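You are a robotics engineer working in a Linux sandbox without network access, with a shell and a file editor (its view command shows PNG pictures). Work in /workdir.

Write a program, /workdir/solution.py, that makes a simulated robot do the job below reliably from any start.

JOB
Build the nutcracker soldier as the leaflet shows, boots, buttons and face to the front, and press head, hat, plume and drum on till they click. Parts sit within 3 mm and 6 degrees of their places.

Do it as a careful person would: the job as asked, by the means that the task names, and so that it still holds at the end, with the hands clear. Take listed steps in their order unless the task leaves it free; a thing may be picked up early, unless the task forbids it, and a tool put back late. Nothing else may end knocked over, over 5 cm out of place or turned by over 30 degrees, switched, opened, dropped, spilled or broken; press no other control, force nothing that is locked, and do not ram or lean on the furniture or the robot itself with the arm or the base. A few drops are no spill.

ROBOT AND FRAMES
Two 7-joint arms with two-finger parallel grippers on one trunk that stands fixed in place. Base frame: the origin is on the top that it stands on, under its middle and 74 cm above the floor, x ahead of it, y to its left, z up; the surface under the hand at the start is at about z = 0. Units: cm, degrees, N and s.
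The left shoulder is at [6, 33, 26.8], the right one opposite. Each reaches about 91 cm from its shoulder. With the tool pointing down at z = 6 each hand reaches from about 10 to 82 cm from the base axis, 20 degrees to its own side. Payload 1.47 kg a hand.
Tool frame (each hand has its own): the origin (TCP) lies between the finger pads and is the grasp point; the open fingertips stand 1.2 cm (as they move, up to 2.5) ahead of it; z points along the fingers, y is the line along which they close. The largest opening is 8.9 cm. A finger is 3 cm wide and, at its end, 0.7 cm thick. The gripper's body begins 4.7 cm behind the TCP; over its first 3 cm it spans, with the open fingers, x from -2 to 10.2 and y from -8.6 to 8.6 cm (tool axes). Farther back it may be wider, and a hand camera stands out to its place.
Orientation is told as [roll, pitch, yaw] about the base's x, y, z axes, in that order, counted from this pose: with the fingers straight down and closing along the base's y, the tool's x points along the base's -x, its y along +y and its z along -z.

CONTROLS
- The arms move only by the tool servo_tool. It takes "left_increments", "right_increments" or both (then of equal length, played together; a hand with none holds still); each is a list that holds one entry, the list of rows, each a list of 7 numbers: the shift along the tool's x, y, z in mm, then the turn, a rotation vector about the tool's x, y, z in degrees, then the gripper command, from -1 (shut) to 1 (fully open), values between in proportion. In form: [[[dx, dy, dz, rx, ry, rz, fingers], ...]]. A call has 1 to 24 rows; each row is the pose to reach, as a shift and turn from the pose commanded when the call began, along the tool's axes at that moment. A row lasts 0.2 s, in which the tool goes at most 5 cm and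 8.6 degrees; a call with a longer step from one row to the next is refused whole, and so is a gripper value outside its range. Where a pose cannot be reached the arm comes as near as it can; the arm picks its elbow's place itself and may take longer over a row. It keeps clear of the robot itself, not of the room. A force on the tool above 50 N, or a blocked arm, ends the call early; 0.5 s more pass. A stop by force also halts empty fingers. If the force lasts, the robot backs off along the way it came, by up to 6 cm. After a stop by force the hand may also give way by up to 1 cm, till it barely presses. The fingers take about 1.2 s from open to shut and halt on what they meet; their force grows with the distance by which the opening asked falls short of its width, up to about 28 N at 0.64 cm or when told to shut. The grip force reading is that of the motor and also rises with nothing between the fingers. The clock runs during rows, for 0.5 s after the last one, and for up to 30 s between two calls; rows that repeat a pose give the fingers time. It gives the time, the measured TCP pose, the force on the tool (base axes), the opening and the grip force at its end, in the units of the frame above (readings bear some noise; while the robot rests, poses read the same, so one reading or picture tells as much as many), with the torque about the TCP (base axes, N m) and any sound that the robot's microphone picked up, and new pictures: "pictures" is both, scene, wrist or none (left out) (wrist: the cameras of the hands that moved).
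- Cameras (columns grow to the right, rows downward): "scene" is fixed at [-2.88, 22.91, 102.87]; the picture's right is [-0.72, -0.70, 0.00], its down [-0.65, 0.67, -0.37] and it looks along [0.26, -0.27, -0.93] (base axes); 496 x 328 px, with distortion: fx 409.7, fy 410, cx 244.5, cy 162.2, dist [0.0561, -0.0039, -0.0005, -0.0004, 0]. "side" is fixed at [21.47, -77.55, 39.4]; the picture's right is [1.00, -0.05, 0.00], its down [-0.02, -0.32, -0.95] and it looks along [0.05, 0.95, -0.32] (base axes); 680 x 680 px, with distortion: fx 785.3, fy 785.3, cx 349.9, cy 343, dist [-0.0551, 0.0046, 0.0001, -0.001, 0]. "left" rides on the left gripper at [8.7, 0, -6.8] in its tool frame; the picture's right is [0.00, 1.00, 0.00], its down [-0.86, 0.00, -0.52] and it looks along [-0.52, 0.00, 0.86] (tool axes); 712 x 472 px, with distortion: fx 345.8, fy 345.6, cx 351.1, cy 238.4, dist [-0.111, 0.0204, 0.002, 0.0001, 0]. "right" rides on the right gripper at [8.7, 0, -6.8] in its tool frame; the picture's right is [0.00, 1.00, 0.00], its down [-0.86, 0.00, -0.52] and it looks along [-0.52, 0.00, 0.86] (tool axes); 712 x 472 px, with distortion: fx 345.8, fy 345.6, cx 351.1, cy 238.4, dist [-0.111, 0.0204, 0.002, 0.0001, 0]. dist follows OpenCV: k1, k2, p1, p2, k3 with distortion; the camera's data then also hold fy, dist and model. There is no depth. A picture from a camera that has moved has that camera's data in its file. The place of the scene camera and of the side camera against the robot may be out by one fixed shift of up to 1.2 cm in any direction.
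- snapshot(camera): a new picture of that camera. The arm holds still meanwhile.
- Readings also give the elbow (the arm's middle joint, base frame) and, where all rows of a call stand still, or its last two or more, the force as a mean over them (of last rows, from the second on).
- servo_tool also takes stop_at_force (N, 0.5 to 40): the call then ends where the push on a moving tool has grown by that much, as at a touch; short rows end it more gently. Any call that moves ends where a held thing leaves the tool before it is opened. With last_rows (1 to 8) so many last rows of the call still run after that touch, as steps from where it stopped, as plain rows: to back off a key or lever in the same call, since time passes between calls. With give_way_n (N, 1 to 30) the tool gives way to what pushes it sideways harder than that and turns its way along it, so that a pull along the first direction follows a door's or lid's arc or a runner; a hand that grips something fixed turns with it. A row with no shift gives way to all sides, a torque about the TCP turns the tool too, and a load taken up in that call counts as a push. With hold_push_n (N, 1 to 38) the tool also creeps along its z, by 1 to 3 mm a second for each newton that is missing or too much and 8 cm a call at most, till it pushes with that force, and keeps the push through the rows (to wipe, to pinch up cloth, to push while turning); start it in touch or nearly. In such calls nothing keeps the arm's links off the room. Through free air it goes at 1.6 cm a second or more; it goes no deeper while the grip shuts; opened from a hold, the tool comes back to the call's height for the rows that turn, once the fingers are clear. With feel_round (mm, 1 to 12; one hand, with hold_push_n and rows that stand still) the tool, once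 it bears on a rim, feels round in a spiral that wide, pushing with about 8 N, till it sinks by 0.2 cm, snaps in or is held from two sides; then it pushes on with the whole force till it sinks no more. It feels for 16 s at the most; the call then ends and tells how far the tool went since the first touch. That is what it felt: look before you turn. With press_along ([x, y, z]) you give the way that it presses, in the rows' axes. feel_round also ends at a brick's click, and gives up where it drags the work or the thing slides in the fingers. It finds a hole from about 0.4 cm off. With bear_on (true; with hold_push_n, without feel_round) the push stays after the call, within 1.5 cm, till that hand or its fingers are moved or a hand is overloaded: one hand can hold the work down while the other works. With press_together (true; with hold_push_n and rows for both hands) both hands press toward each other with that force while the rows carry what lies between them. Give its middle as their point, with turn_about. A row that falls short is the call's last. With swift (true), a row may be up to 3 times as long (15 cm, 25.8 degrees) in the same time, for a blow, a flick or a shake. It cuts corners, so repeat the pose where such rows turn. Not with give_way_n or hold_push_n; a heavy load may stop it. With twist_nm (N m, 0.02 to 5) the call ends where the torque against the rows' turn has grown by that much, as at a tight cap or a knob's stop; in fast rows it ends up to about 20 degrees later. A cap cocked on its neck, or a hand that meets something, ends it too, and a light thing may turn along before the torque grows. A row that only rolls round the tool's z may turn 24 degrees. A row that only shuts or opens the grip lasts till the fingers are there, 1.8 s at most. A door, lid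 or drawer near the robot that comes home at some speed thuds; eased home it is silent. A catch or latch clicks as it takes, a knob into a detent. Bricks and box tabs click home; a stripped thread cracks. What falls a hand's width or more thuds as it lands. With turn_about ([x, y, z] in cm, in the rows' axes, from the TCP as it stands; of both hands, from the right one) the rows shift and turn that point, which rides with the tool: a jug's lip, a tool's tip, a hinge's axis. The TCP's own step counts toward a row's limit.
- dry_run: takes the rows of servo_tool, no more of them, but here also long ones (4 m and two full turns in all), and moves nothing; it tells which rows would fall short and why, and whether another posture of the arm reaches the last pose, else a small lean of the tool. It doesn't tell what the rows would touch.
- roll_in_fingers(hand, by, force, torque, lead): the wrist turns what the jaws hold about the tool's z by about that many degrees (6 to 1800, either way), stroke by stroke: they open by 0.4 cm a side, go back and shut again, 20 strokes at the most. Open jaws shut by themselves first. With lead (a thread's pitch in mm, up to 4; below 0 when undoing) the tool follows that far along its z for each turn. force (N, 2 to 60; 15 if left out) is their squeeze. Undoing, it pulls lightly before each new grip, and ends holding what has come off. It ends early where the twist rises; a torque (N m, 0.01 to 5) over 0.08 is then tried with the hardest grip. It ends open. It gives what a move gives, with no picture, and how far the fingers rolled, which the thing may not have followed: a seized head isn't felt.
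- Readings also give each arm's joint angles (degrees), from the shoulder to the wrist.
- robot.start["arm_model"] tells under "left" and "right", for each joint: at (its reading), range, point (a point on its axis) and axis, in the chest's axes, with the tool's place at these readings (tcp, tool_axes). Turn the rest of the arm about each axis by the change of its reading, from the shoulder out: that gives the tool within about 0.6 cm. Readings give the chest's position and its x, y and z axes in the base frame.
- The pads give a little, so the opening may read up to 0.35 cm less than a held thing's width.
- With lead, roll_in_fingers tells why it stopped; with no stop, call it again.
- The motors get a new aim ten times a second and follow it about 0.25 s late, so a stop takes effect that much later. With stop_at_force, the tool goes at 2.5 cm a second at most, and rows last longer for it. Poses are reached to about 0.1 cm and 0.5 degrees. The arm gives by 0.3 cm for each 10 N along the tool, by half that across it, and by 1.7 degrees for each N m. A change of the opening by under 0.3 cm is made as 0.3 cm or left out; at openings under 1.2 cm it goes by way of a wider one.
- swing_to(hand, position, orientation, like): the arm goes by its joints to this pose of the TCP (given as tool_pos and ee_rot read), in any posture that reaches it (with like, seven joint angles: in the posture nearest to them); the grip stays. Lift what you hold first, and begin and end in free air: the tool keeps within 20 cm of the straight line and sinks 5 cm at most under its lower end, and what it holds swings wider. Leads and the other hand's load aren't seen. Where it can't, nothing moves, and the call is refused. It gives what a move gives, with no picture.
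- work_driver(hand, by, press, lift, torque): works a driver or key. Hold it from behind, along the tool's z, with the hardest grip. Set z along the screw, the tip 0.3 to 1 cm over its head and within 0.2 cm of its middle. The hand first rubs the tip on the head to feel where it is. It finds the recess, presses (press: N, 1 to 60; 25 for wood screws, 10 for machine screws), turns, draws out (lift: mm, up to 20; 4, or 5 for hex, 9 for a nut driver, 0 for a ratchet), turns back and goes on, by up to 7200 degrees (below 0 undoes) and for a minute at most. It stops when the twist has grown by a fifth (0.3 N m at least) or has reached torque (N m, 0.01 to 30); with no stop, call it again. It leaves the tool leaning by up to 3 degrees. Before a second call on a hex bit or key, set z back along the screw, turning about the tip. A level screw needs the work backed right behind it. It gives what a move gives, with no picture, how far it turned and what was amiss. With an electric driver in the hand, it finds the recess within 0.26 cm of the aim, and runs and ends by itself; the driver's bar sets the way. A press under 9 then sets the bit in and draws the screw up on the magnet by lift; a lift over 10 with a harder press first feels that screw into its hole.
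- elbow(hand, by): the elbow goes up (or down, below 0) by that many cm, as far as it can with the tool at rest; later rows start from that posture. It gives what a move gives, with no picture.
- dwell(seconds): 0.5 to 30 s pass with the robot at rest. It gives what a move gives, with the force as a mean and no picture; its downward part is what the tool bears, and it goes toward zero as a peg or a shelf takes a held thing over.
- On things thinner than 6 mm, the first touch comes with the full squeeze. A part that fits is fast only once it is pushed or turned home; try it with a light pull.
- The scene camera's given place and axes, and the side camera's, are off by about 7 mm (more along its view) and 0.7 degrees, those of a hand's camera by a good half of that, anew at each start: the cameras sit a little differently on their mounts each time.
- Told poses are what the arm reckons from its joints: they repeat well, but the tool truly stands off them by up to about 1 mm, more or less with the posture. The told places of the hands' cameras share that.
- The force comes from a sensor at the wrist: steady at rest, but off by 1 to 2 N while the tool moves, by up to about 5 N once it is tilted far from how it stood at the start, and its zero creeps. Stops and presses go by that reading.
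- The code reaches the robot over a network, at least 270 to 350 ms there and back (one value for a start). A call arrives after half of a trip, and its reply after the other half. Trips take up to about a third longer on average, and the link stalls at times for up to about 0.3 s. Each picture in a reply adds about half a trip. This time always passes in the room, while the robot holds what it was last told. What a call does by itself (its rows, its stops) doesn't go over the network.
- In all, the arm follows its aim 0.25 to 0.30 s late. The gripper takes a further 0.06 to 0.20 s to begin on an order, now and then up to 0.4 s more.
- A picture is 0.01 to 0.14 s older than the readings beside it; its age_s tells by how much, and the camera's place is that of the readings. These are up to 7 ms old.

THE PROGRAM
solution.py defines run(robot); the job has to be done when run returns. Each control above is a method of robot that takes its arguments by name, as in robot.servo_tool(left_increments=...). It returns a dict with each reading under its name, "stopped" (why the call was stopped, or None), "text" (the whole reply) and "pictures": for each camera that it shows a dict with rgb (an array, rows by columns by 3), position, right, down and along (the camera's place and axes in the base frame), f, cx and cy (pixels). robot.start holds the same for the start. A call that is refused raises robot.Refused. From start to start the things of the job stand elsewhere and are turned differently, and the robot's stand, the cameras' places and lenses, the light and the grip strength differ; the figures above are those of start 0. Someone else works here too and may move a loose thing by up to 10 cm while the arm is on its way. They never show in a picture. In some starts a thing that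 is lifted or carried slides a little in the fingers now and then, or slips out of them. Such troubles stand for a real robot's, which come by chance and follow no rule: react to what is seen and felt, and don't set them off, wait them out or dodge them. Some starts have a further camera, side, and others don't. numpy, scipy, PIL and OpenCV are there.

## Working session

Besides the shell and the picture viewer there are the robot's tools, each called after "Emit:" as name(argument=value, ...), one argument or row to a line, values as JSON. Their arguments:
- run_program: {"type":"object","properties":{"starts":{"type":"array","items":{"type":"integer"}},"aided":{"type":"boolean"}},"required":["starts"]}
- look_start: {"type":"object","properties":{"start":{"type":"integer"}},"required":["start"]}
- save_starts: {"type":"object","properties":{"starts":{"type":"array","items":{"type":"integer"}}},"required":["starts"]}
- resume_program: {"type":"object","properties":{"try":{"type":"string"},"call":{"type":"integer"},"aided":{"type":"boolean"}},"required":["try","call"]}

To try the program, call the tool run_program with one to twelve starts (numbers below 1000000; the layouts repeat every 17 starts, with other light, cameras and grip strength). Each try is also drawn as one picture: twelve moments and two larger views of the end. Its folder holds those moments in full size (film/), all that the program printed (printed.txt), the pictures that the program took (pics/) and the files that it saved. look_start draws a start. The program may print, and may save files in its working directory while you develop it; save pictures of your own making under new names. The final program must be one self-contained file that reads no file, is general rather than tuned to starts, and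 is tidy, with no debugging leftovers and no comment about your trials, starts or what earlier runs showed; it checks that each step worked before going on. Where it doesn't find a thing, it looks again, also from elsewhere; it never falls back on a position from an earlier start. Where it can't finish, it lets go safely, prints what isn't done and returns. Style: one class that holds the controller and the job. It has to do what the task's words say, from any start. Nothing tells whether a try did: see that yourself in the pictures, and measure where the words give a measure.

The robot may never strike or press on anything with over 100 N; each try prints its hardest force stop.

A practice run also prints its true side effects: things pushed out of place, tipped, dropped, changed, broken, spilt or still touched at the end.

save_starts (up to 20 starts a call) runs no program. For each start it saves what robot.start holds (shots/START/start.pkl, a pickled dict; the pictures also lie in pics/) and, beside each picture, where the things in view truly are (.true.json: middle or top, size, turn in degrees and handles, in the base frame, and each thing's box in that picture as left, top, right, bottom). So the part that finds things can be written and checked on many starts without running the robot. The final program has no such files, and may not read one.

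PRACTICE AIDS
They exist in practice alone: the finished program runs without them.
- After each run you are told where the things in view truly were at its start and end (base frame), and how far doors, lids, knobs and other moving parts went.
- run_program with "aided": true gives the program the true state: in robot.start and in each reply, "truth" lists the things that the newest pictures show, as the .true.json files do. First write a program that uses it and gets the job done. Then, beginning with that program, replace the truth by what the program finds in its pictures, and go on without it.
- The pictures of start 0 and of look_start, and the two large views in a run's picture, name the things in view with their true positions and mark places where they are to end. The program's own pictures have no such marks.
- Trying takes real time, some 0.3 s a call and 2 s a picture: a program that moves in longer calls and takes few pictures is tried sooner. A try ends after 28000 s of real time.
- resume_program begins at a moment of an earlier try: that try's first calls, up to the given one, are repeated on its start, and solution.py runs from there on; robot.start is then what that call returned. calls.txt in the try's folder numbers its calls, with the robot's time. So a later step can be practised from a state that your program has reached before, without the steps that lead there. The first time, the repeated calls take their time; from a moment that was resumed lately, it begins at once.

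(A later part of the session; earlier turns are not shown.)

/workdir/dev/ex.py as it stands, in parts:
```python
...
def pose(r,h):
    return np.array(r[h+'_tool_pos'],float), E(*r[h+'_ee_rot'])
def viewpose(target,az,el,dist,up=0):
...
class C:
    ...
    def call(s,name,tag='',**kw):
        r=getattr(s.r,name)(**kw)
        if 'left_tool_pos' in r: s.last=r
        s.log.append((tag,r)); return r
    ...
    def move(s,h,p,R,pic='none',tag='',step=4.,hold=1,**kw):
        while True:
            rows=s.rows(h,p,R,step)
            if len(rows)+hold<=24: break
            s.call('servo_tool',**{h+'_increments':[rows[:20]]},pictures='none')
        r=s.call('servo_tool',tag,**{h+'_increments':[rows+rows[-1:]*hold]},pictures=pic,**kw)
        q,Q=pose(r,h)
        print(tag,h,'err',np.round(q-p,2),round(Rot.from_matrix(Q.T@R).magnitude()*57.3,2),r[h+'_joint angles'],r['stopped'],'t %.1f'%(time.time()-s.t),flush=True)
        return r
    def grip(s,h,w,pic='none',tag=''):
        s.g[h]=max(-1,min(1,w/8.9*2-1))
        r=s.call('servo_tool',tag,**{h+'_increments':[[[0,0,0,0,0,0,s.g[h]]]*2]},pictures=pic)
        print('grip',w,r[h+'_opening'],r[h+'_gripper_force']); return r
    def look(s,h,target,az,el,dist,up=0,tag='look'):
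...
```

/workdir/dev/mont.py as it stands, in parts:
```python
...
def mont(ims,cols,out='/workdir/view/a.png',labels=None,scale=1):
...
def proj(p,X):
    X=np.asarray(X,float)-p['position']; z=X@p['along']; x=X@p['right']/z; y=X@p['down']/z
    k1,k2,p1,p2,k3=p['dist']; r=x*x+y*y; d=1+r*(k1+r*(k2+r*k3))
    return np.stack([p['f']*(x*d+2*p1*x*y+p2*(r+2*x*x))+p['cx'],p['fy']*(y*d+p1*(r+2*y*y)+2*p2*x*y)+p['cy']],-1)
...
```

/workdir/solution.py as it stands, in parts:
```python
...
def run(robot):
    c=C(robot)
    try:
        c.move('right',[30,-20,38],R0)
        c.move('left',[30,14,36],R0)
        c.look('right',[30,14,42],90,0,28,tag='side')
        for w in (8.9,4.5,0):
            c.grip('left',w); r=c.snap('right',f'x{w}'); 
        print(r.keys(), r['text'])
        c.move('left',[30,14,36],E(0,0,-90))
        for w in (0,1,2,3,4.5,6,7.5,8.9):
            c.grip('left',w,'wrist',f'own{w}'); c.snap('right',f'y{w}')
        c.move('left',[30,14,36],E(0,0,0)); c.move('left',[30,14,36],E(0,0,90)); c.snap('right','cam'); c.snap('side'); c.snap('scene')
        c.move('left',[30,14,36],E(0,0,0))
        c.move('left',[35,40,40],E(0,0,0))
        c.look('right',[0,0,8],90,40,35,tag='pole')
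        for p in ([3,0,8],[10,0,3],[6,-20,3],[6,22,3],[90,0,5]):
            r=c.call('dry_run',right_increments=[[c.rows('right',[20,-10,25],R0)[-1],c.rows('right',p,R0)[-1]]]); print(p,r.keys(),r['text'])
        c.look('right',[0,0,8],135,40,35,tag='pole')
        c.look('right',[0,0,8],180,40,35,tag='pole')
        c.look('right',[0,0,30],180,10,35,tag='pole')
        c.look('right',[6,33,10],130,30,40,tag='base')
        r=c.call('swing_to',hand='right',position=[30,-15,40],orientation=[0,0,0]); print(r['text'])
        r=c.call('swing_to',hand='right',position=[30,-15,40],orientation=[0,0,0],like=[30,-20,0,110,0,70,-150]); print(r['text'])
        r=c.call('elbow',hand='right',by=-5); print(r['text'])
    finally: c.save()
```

View /workdir/view/a.png

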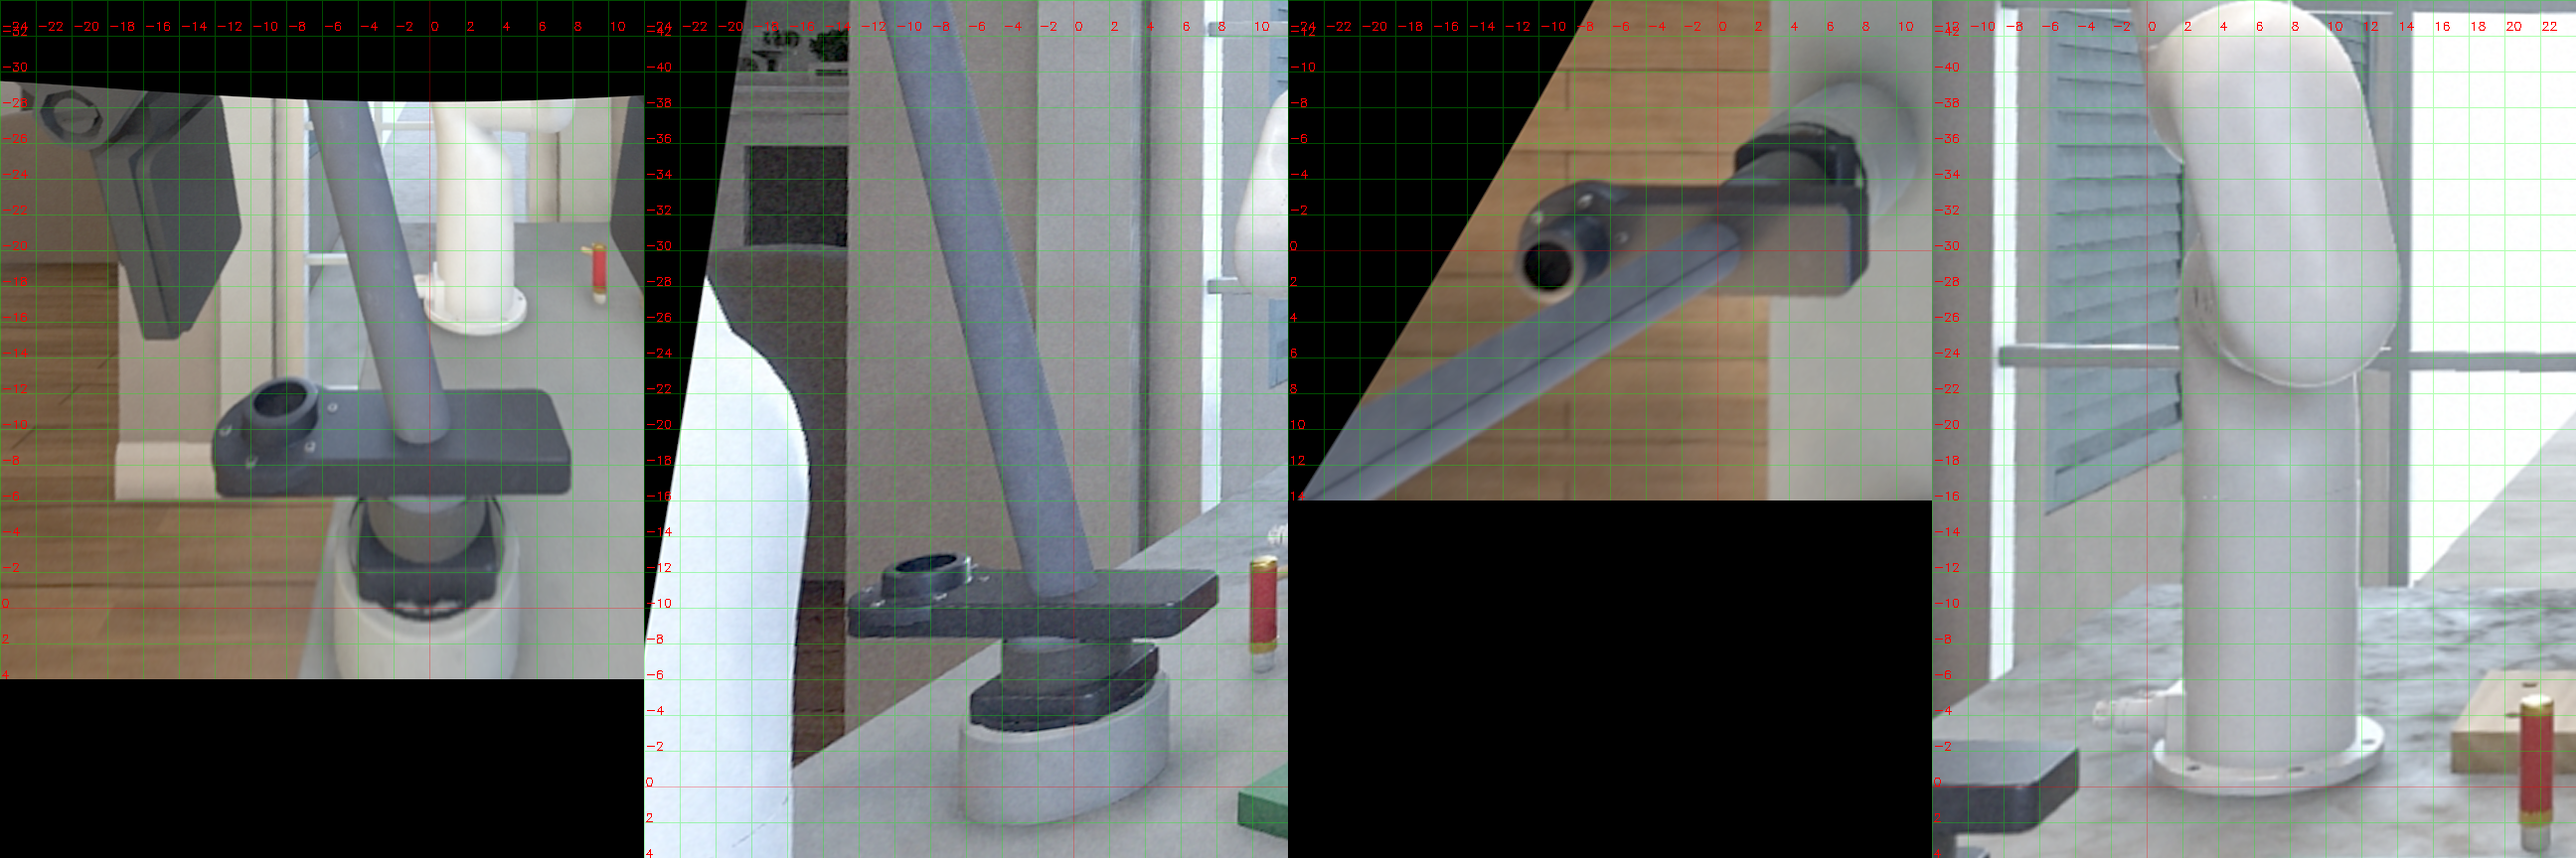

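```bash
cd /workdir/dev; cat > p0_head.py <<'E'
"""Builds the nutcracker soldier with two arms.

Lengths are in cm and angles in degrees. Poses are 4 x 4 matrices in the base frame. In a
part's own frame z runs up its axis from its lowest point and its front faces -y.
"""
from types import SimpleNamespace as Record

import cv2
import numpy as np
from scipy import ndimage
from scipy.spatial.distance import cdist
from scipy.spatial.transform import Rotation

HANDS = ("left", "right")
OTHER = {"left": "right", "right": "left"}
X, Y, Z = np.eye(3)
TOOL_DOWN = np.diag([-1.0, 1.0, -1.0, 1.0])
FULL_OPENING = 8.9
TRAVEL_FLOOR = 30.0  # a hand and its load swing above this height
HAND_MARGIN = 0.7    # room wanted round the body of a hand
ARM_MARGIN = 1.5     # room wanted round the links of an arm


# ---------------------------------------------------------------------------- geometry

def shift(x=0.0, y=0.0, z=0.0):
    pose = np.eye(4)
    pose[:3, 3] = x, y, z
    return pose


def turn(axis, degrees):
    pose = np.eye(4)
    pose[:3, :3] = cv2.Rodrigues(np.asarray(axis, float) * np.radians(degrees))[0]
    return pose


def frame(x_axis, y_axis, z_axis, origin):
    pose = np.eye(4)
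    pose[:3] = np.column_stack([x_axis, y_axis, z_axis, origin])
    return pose


def inverse(pose):
    return np.linalg.inv(pose)


def unit(v):
    v = np.asarray(v, float)
    return v / np.maximum(np.linalg.norm(v, axis=-1, keepdims=True), 1e-9)


def transform(pose, points):
    """Points (..., n, 3) taken through poses (..., 4, 4)."""
    points = np.asarray(points, float)
    if points.ndim == 1:
        return pose[..., :3, :3] @ points + pose[..., :3, 3]
    return points @ np.swapaxes(pose[..., :3, :3], -1, -2) + pose[..., None, :3, 3]


def rotation_vector(pose):
    """The turn of poses (..., 4, 4) as rotation vectors in degrees."""
    flat = Rotation.from_matrix(pose[..., :3, :3].reshape(-1, 3, 3)).as_rotvec(degrees=True)
    return flat.reshape(pose.shape[:-2] + (3,))


def gap(a, b):
    """Distance and angle between poses."""
    step = inverse(a) @ b
    return (np.linalg.norm(step[..., :3, 3], axis=-1),
            np.linalg.norm(rotation_vector(step), axis=-1))


def angle_between(u, v):
    return np.degrees(np.arccos(np.clip(np.sum(unit(u) * unit(v), -1), -1, 1)))


def wrap(degrees):
    return (degrees + 180.0) % 360.0 - 180.0


def densify(path, length, angle):
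    """Waypoints (..., k, 4, 4) with poses put in between, at most so far apart."""
    path = np.asarray(path)
    poses = [path[..., 0, :, :]]
    for k in range(path.shape[-3] - 1):
        a, b = path[..., k, :, :], path[..., k + 1, :, :]
        step = inverse(a) @ b
        spin = rotation_vector(step)
        count = int(np.ceil(max(np.linalg.norm(step[..., :3, 3], axis=-1).max() / length,
                                np.linalg.norm(spin, axis=-1).max() / angle, 1e-3)))
        for share in np.arange(1, count + 1) / count:
            part = np.broadcast_to(np.eye(4), step.shape).copy()
            part[..., :3, 3] = share * step[..., :3, 3]
            part[..., :3, :3] = Rotation.from_rotvec(
                share * spin.reshape(-1, 3), degrees=True).as_matrix().reshape(part[..., :3, :3].shape)
            poses.append(a @ part)
    return np.stack(poses, axis=-3)


def rod(z0, z1, radius, paint=None, top_radius=None, at=np.eye(4)):
    """A cylinder or cone along the z axis of the frame 'at'."""
    top_radius = radius if top_radius is None else top_radius
    widest = max(radius, top_radius)
    return Record(round=True, pose=at @ shift(z=(z0 + z1) / 2), paint=paint,
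                  radii=(radius, top_radius), half=np.array([widest, widest, (z1 - z0) / 2]))


def block(xs, ys, zs, paint=None, at=np.eye(4)):
    spans = np.array([xs, ys, zs], float)
    return Record(round=False, pose=at @ shift(*spans.mean(1)), paint=paint,
                  half=(spans[:, 1] - spans[:, 0]) / 2)


def placed(solids, pose):
    return [Record(**{**vars(solid), "pose": pose @ solid.pose}) for solid in solids]


def distance_to(solids, points, horizon=12.0):
    """Signed distance from points (..., 3) to the nearest solid, cut off at the horizon."""
    flat = points.reshape(-1, 3)
    nearest = np.full(len(flat), horizon)
    if solids:
        centres = np.array([solid.pose[:3, 3] for solid in solids])
        for solid, away in zip(solids, cdist(centres, flat)):
            near = np.flatnonzero(away - np.linalg.norm(solid.half) < nearest)
            local = np.abs((flat[near] - solid.pose[:3, 3]) @ solid.pose[:3, :3])
            if solid.round:
                out = np.column_stack([np.hypot(local[:, 0], local[:, 1]), local[:, 2]]) - solid.half[1:]
            else:
                out = local - solid.half
            signed = np.linalg.norm(np.maximum(out, 0), axis=1) + np.minimum(out.max(1), 0)
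            nearest[near] = np.minimum(nearest[near], signed)
    return nearest.reshape(points.shape[:-1])


# ------------------------------------------------------------------- the robot's shape

# The camera post between the arms, and the feet of the arms.
STAND = [rod(0, 8.6, 5.4), block((-12.6, 7.9), (-2.8, 2.8), (8.4, 11.2)),
         rod(0, 90, 2.1, at=shift(-0.3, 0, 10.5) @ turn(Y, -15.0))]
STAND += [solid for y in (33, -33) for solid in placed(
    [rod(0, 1.2, 6.5), rod(0, 24, 5.0), block((-10, 0), (-3, 3), (0, 6))], shift(6, y))]


def fingertip(opening):
    """How far the fingertips stand ahead of the TCP: the fingers ride on swinging links."""
    return np.sqrt(5.47 ** 2 - (opening / 2 - 0.95) ** 2) - 3.0


def hand_balls(opening):
    """Balls (x, y, z, radius) in the tool frame that cover a hand and the room it needs."""
    tip, half = fingertip(opening), opening / 2
    knuckle = np.array([half + 1.1, tip - 4.1])
    corner = np.array([np.interp(opening, [0, 4.5, 8.9], [4.4, 6.3, 7.7]),
                       np.interp(opening, [0, 4.5, 8.9], [-4.1, -4.8, -6.5])])
    finger = [(x, half + 0.33, tip - back, 0.36)
              for x in (-1.25, -0.42, 0.42, 1.25) for back in (0.33, 1.0, 1.8, 2.6, 3.4)]
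    finger += [(x, half + 0.8, tip - back, 0.65) for x in (-0.35, 0.35) for back in (1.5, 2.3, 3.1)]
    finger += [(x, knuckle[0] - 0.2, knuckle[1] - back, 0.85) for x in (-0.8, 0.8) for back in (0, 1.3)]
    finger += [(0, *(knuckle + share * (corner - knuckle)), 1.2) for share in (0.33, 0.66, 1.0)]
    body = [(x, y, -5.9, 1.3) for x in (-1.0, 0.4, 1.8) for y in (0.7, 2.2, 3.7)]
    body += [(0.3, 2.5, -8.0, 3.0), (0.2, 1.6, -11.0, 3.7), (0, 0.8, -14.0, 4.1),
             (0, 0.9, -17.0, 4.3), (-4.3, 0.7, -9.2, 1.9), (-4.3, 0.7, -10.8, 1.9),
             (9.5, 0, -8.0, 2.3), (7.2, 0, -9.9, 1.0), (5.3, 0, -11.0, 1.0)]
    side = np.vstack([finger, np.array(body) + [0, 0, 0, HAND_MARGIN]])
    return np.vstack([side, (side * [1, -1, 1, 1])[side[:, 1] > 0]])

E
cat > p2_motion.py <<'E'
    # ------------------------------------------------------------------ arm kinematics

    def read_arm(self, hand):
        """The arm's joints and a cover of balls for its links, from the told model."""
        start = self.robot.start
        model = start["arm_model"][hand]
        chest = frame(*start["chest axes"], start["chest position"])
        point = transform(chest, model["point"])
        axis = unit(np.array(model["axis"]) @ chest[:3, :3].T)
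        tool = chest @ frame(*model["tool_axes"], model["tcp"])
        tool[:3, :3] = Rotation.from_matrix(tool[:3, :3]).as_matrix()
        forearm = unit(axis[4] * np.sign(axis[4] @ (point[4] - point[3])))
        cover = [(0, point[1] + side * 4.2 * axis[1], 5.6) for side in (-1, 1)]
        cover += [(1, point[1] + share * (point[2] - point[1]), 6.0) for share in (0.3, 0.55, 0.8)]
        cover += [(2, point[3] + side * 4.0 * axis[3], 5.6) for side in (-1, 1)]
        cover += [(3, point[4] - back * forearm, 5.3) for back in (30, 24, 18)]
        cover += [(4, point[4] - back * forearm + side * wide * axis[5], 4.6)
                  for back, wide in ((12, 2.0), (6, 4.0), (0, 4.0)) for side in (-1, 1)]
        cover += [(5, point[6] - back * tool[:3, 2], 4.5) for back in (5.5, 10.0)]
        link, centre, radius = map(np.array, zip(*cover))
        skew = np.cross(axis[:, None], -np.eye(3))
        return Record(at=np.array(model["at"]), limits=np.array(model["range"]).T, point=point,
                      axis=axis, skew=skew, tool=tool, link=link, centre=centre, radius=radius)

    def links(self, hand, joints):
        """How each link has moved (n, 7, 4, 4) from the told model, for postures (n, 7)."""
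        arm = self.arms[hand]
        angle = np.radians(joints - arm.at)[..., None, None]
        spin = np.eye(3) + np.sin(angle) * arm.skew + (1 - np.cos(angle)) * (arm.skew @ arm.skew)
        moved = np.zeros(joints.shape + (4, 4))
        moved[..., :3, :3] = spin
        moved[..., :3, 3] = arm.point - (spin @ arm.point[..., None])[..., 0]
        moved[..., 3, 3] = 1
        for k in range(1, 7):
            moved[:, k] = moved[:, k - 1] @ moved[:, k]
        return moved

    def arm_balls(self, hand, joints):
        arm = self.arms[hand]
        moved = self.links(hand, joints)[:, arm.link]
        return (moved[..., :3, :3] @ arm.centre[..., None])[..., 0] + moved[..., :3, 3]

    def solve_arm(self, hand, goals, joints, rounds):
        """Least joint motion from these postures to the goals; gives postures and misses."""
        arm = self.arms[hand]
        for _ in range(rounds):
            moved = self.links(hand, joints)
            tool = moved[:, 6] @ arm.tool
            axis = (moved[..., :3, :3] @ arm.axis[..., None])[..., 0]
            point = (moved[..., :3, :3] @ arm.point[..., None])[..., 0] + moved[..., :3, 3]
            rates = np.concatenate([np.cross(axis, tool[:, None, :3, 3] - point), 20 * axis], -1)
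            spin = 0.5 * np.cross(tool[:, :3, :3], goals[:, :3, :3], axis=1).sum(-1)
            miss = np.concatenate([goals[:, :3, 3] - tool[:, :3, 3], 20 * spin], -1)
            gram = np.swapaxes(rates, 1, 2) @ rates + 0.5 * np.eye(6)
            step = np.degrees(rates @ np.linalg.solve(gram, miss[..., None]))[..., 0]
            joints = joints + step / np.maximum(np.abs(step).max(1, keepdims=True) / 30, 1)
        flipped = np.einsum("nij,nij->n", tool[:, :3, :3], goals[:, :3, :3]) < 2
        return joints, np.linalg.norm(miss, axis=1) + 10 * flipped

    def postures(self, hand, goals):
        """Several postures for each goal (n, k, 7), with the elbow swung to either side."""
        arm = self.arms[hand]
        swings = np.array([0.0, -30.0, 30.0, -60.0, 60.0])
        goals = np.repeat(goals, len(swings), 0)
        wrist = goals[:, :3, 3] - 20 * goals[:, :3, 2] - arm.point[0]
        sense = np.sign(arm.axis[0, 2])
        swing = np.tile(swings, len(goals) // len(swings))
        joints = np.tile([0.0, -10.0, 0.0, 110.0, 0.0, 80.0, 0.0], (len(goals), 1))
        joints[:, 0] = sense * np.degrees(np.arctan2(wrist[:, 1], wrist[:, 0])) + swing
        joints[:, 2] = -0.6 * swing
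        left_over = inverse(self.links(hand, joints)[:, 6] @ arm.tool) @ goals
        roll = np.arctan2(left_over[:, 1, 0] - left_over[:, 0, 1], left_over[:, 0, 0] + left_over[:, 1, 1])
        joints[:, 6] = np.degrees(roll) * np.sign(arm.axis[6] @ arm.tool[:3, 2])
        joints, _ = self.solve_arm(hand, goals, joints, 14)
        return wrap(joints).reshape(-1, len(swings), 7)

    # ------------------------------------------------------------------------ planning

    def obstacles(self, skip=()):
        solids = []
        for thing in self.things.values():
            if thing.pose is not None and not thing.hand and thing.name not in skip:
                solids += placed(thing.shape.hull, thing.pose)
        return solids

    def robot_balls(self, hand):
        """Balls (n, 4) that cover this arm as it stands, with its hand and load."""
        arm, load = self.arms[hand], self.load(hand)
        balls = hand_balls(self.opening(hand))
        if load:
            balls = np.vstack([balls, self.load_balls(load, load.grip)])
        return np.vstack([
            np.column_stack([self.arm_balls(hand, self.joints(hand)[None])[0], arm.radius]),
            np.column_stack([transform(self.tool(hand), balls[:, :3]), balls[:, 3]])])

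    @staticmethod
    def load_balls(thing, grip):
        balls = thing.shape.balls
        return np.column_stack([transform(grip, balls[:, :3]), balls[:, 3]])

    def room(self, tools, balls, skip=(), avoid=None):
        """Least room round balls (n, 4) that ride on each of the tool poses (..., 4, 4)."""
        points = transform(tools, balls[:, :3])
        room = np.minimum(distance_to(self.obstacles(skip), points, 6.0), points[..., 2])
        room = np.minimum(room, distance_to(STAND, points, 7.0) - 0.6)
        if avoid is not None:
            room = np.minimum(room, self.room_beside(points, avoid) - 1.0)
        return (room - balls[:, 3]).min(-1)

    @staticmethod
    def room_beside(points, balls):
        flat = points.reshape(-1, 3)
        outside = np.maximum(flat.min(0) - balls[:, :3], balls[:, :3] - flat.max(0)).max(1)
        balls = balls[outside < balls[:, 3] + 10]
        if not len(balls):
            return np.full(points.shape[:-1], 10.0)
        room = [(cdist(chunk, balls[:, :3]) - balls[:, 3]).min(1)
                for chunk in np.array_split(flat, len(flat) // 20000 + 1)]
        return np.concatenate(room).reshape(points.shape[:-1])

    def strain(self, hand, joints, tools, avoid):
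        """A cost for each posture (n, 7), infinite where it is out of range or collides."""
        arm = self.arms[hand]
        slack = np.minimum(joints - arm.limits[0], arm.limits[1] - joints).min(1)
        centres = self.arm_balls(hand, joints)
        outer, radius = centres[:, arm.link > 1], arm.radius[arm.link > 1]
        room = np.minimum(distance_to(self.obstacles() + STAND, outer), outer[..., 2])
        room = np.minimum(room, self.room_beside(outer, avoid))
        room = (room - radius).min(1) - ARM_MARGIN
        ends = transform(tools, [(0, 0, 0), (0, 0, -9), (9.5, 0, -8), (0, 0, -17), (0, 0, -25)])
        folded = np.linalg.norm(ends[:, :, None] - centres[:, None, arm.link < 2], axis=-1)
        room = np.minimum(room, (folded - [[9], [12], [9.5], [11], [11]]).min((1, 2)))
        cost = (np.maximum(20 - slack, 0) / 10 + np.maximum(3 - room, 0) / 3
                + (joints[:, 2] / 70) ** 2 + (joints[:, 4] / 110) ** 2
                + np.maximum(50 - joints[:, 3], 0) / 15)
        return np.where((slack > 3) & (room > 0), cost, np.inf)

    def follow(self, hand, paths, joints, avoid):
        """Follows dense paths (n, k, 4, 4) from postures (n, 7); gives costs and end postures."""
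        cost, joints = np.zeros(len(paths)), joints.copy()
        for k in range(paths.shape[1]):
            alive = np.flatnonzero(np.isfinite(cost))
            if not len(alive):
                break
            reached, miss = self.solve_arm(hand, paths[alive, k], joints[alive], 3)
            smooth = (miss < 0.3) & (np.abs(reached - joints[alive]).max(1) < 35)
            here = np.where(smooth, self.strain(hand, reached, paths[alive, k], avoid), np.inf)
            cost[alive] = np.maximum(cost[alive], here)
            joints[alive] = reached
        return cost, joints

    def overhead(self, tools, balls, inward):
        """Poses at travelling height from which the tool poses (n, 4, 4) are come down to."""
        lowest = (transform(tools, balls[:, :3])[..., 2] - balls[:, 3]).min(-1)
        rise = np.maximum(TRAVEL_FLOOR - lowest, 0)
        above = tools.copy()
        above[:, 2, 3] += rise
        toward = np.array([30.0, 0.0]) - tools[:, :2, 3]
        above[:, :2, 3] += unit(toward) * np.minimum(
            inward * rise, np.linalg.norm(toward, axis=1))[:, None]
        return above

    def assess(self, hand, paths, balls, avoid):
        """For working paths (n, k, 4, 4): the cost, the pose to swing to and its posture."""
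        count = len(paths)
        cost, entry, posture = np.full(count, np.inf), paths[:, 0].copy(), np.zeros((count, 7))
        seeds = self.postures(hand, paths[:, -1])
        owner = np.repeat(np.arange(count), seeds.shape[1])
        backward = densify(paths[:, ::-1], 4.0, 12.0)[owner]
        inner, joints = self.follow(hand, backward, seeds.reshape(-1, 7), avoid)
        for inward in (0.0, 0.6):
            open_ = np.flatnonzero(np.isfinite(inner) & ~np.isfinite(cost[owner]))
            if not len(open_):
                break
            above = self.overhead(paths[:, 0], balls, inward)
            climb = densify(np.stack([paths[:, 0], above], 1), 3.0, 12.0)
            clear = np.zeros(count, bool)
            wanted = np.unique(owner[open_])
            clear[wanted] = self.room(climb[wanted], balls, avoid=avoid).min(1) > 0.3
            open_ = open_[clear[owner[open_]]]
            outer, high = self.follow(hand, climb[owner[open_]], joints[open_], avoid)
            for k, total, found in zip(owner[open_], np.maximum(inner[open_], outer), high):
                if total < cost[k]:
                    cost[k], entry[k], posture[k] = total, above[k], found
        return cost, entry, posture

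    # -------------------------------------------------------------------------- moving

    def tool(self, hand):
        pose = shift(*self.state[hand + "_tool_pos"])
        pose[:3, :3] = Rotation.from_euler("xyz", self.state[hand + "_ee_rot"], degrees=True).as_matrix()
        return pose @ TOOL_DOWN

    def joints(self, hand):
        return np.array(self.state[hand + "_joint angles"], float)

    def opening(self, hand):
        return float(self.state[hand + "_opening"])

    def force(self, hand):
        return np.array(self.state[hand + "_wrist_force"], float)

    def load(self, hand):
        return next((thing for thing in self.things.values() if thing.hand == hand), None)

    def call(self, control, **arguments):
        reply = getattr(self.robot, control)(**arguments)
        if "left_tool_pos" in reply:
            self.state = reply
        return reply

    def rows(self, hand, poses):
        steps = inverse(self.tool(hand)) @ poses
        fingers = np.full((len(steps), 1), np.clip(2 * self.asked[hand] / FULL_OPENING - 1, -1, 1))
        return np.hstack([10 * steps[:, :3, 3], rotation_vector(steps), fingers]).tolist()

    def move(self, hand, waypoints, pace=4.5, pictures="none", **options):
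        """Moves the tool in straight lines through the waypoints, 'pace' cm a row."""
        poses = densify([self.tool(hand), *waypoints], pace, min(8.0, 4 * pace + 1))[1:]
        while True:
            count = min(len(poses), 23, 1 + np.argmax(np.append(gap(poses[0], poses)[1], 180) > 150))
            now, poses = poses[:count], poses[count:]
            rows = self.rows(hand, now)
            reply = self.call("servo_tool", **{hand + "_increments": [rows + rows[-1:]]},
                              pictures="none" if len(poses) else pictures, **options)
            if reply["stopped"] or not len(poses):
                return reply

    def set_fingers(self, hand, opening, pictures="none"):
        self.asked[hand] = opening
        rows = self.rows(hand, self.tool(hand)[None])
        return self.call("servo_tool", **{hand + "_increments": [rows * 2]}, pictures=pictures)

    def swing(self, hand, pose, posture):
        angles = Rotation.from_matrix((pose @ TOOL_DOWN)[:3, :3]).as_euler("xyz", degrees=True)
        try:
            self.call("swing_to", hand=hand, position=pose[:3, 3].tolist(),
                      orientation=angles.tolist(), like=posture.tolist())
        except self.robot.Refused:
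            return False
        return self.arrived(hand, pose)

    def arrived(self, hand, pose):
        distance, angle = gap(self.tool(hand), pose)
        return distance < 0.6 and angle < 2.5

E
cat > p1_class.py <<'E'

class Builder:
    """The controller of both arms, and the job."""

    def __init__(self, robot):
        self.robot = robot
        self.state = robot.start
        self.arms = {hand: self.read_arm(hand) for hand in HANDS}
        self.asked = {hand: FULL_OPENING for hand in HANDS}
        self.things = {}

E
cat p0_head.py p1_class.py p2_motion.py > core.py
cat > t1.py <<'E'
from core import *
from mont import *
import time
L=load(4)
b=Builder(Record(start=L[0][1]))
prev=L[0][1]
for t,r in L[1:]:
    if 'left_tool_pos' not in r: continue
    for h in HANDS:
        b.state=prev; q0=b.joints(h); T0=b.tool(h); b.state=r; q1=b.joints(h); T1=b.tool(h)
        if abs(q1-q0).max()<1: continue
        F=b.links(h,q1[None])[0,6]@b.arms[h].tool
        q=q0[None]
        for T in densify([T0,T1],2,5): q,m=b.solve_arm(h,T[None],q,3)
        print(h,np.round(gap(F,T1),2),q1,np.round(q[0]-q1))
    prev=r
ims=[]
for s in (4,5,13,15):
    st=pickle.load(open(f'../shots/{s}/start.pkl','rb')); b=Builder(Record(start=st)); p=st['pictures']['scene']; im=cv2.resize(p['rgb'],None,fx=1.5,fy=1.5)
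    for h in HANDS:
        for x in b.robot_balls(h):
            d=(x[:3]-p['position'])@p['along']; u=proj(p,x[:3])*1.5
            cv2.circle(im,(int(u[0]),int(u[1])),int(1.5*p['f']*x[3]/d),(255,0,0),1)
    ims.append(im)
mont(ims,2)
E
python3 t1.py
```

```text
right [0.03 0.06] [  43.7  -39.4   -9.4  125.3   -5.9   93.6 -144. ] [ 0. -0. -0. -0. -0.  0.  0.]
left [0.02 0.08] [-54.1 -69.1  41.6 120.   43.1 115.2 165.3] [ 34.  23.  -6.   4. -18. -19.  24.]
right [0.04 0.09] [ 128.2  -94.7  -39.9  136.6  -56.8   67.4 -175.5] [-40.  32.   3.   5.  55. -25. -41.]
left [0.07 0.1 ] [-30.4 -51.1  39.7 122.3  30.4 100.1  92.9] [-1. -0.  0. -0.  0.  0. -0.]
left [0.03 0.11] [-53.7 -68.9  41.5 120.2  43.  114.8 165.5] [ 0.  0. -0.  0. -0. -0.  0.]
left [0.04 0.07] [-55.4 -70.3  41.3 119.9  43.8 116.2 175.2] [-1. -1. -0. -0.  0.  1. -1.]
left [0.03 0.08] [-54.4 -69.3  41.5 119.9  43.4 115.3 165.2] [ 2.  1.  0.  0. -1. -1.  1.]
left [0.03 0.1 ] [-68.9 -42.4  32.2 116.7  21.4 100.7 140.1] [-1. -0.  0. -0.  0.  0. -0.]
right [0.06 0.07] [ 126.5  -86.4   -0.9  165.2  -12.1   85.8 -144.4] [-0.  0.  0. -0.  0. -0. -0.]
right [0.03 0.11] [ 163.7 -114.   -32.1  150.5  -48.1  118.3 -175.6] [-29.  19.  -7.   3.  11. -22. -21.]
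right [0.05 0.11] [ 170.9 -115.5  -31.1  147.8  -50.3  122.6 -175.2] [-5.  3. -2.  1.  1. -4. -3.]
right [0.01 0.12] [ 175.3 -115.3  -32.2  143.5  -55.1  123.8 -175.3] [-2.  1. -1.  0.  1. -2. -1.]
right [0.04 0.09] [134.7 -67.8 -38.1 112.5 -42.3 121.8 -87.3] [ 4. -3.  1. -1. -2.  3.  3.]
right [0.04 0.13] [  50.   -32.6   -8.6  117.9   -4.5   94.5 -137.5] [ 85. -35. -30.  -5. -38.  27.  50.]
right [0.06 0.1 ] [ 102.5  -47.5  -36.   115.9  -26.4  103.8 -110.3] [-53.  15.  27.   2.  22.  -9. -27.]
```

View /workdir/view/a.png

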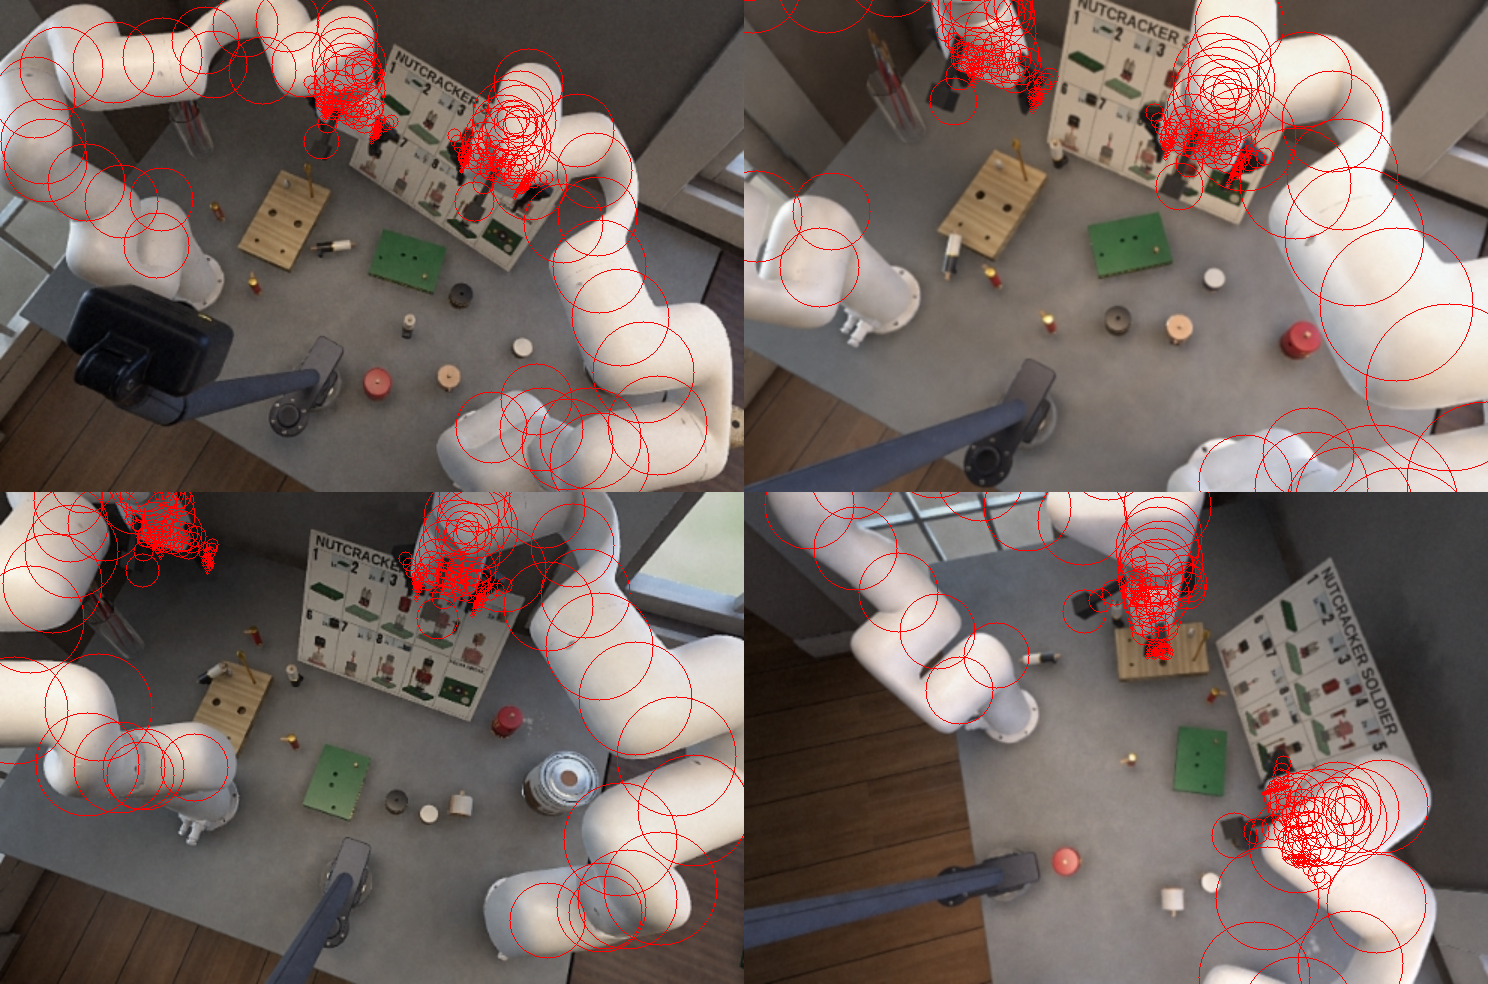

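```bash
cd /workdir/dev; python3 - <<'E'
s=open('p2_motion.py').read()
a=s.index("        cover = [(0, point[1]"); b=s.index("        link, centre, radius")
s=s[:a]+'''        aside = axis * np.sign(axis[0, 2])
        cover = [(0, point[1] + out * aside[1], 5.4) for out in (0.0, 4.5, 8.5)]
        cover += [(1, point[1] + share * (point[2] - point[1]) + out * aside[1], 5.4) for share, out in
                  ((0.2, 8.5), (0.38, 6.0), (0.45, 0.0), (0.65, 0.0), (0.85, 0.0))]
        cover += [(2, point[3] + out * aside[3], 5.4) for out in (0.0, -4.0, -8.0)]
        cover += [(3, point[4] - back * forearm + out * aside[3], 5.0) for back, out in
                  ((30, -7.0), (26, -2.0), (21, 0.0), (16, 0.0))]
        cover += [(4, point[4] - back * forearm + out * aside[5], radius) for back, out, radius in
                  ((11, -2.5, 4.6), (7, -6.5, 4.0), (0, -6.5, 4.6), (0, -2.0, 4.6), (0, 2.0, 4.6))]
        cover += [(5, point[6] - back * tool[:3, 2], 4.5) for back in (5.5, 10.0)]
'''+s[b:]
open('p2_motion.py','w').write(s)
E
cat p0_head.py p1_class.py p2_motion.py > core.py; sed -i 's/for x in b.robot_balls(h):/for x in b.robot_balls(h)[:22]:/' t1.py; python3 t1.py >/dev/null
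```

```text
(no output)
```

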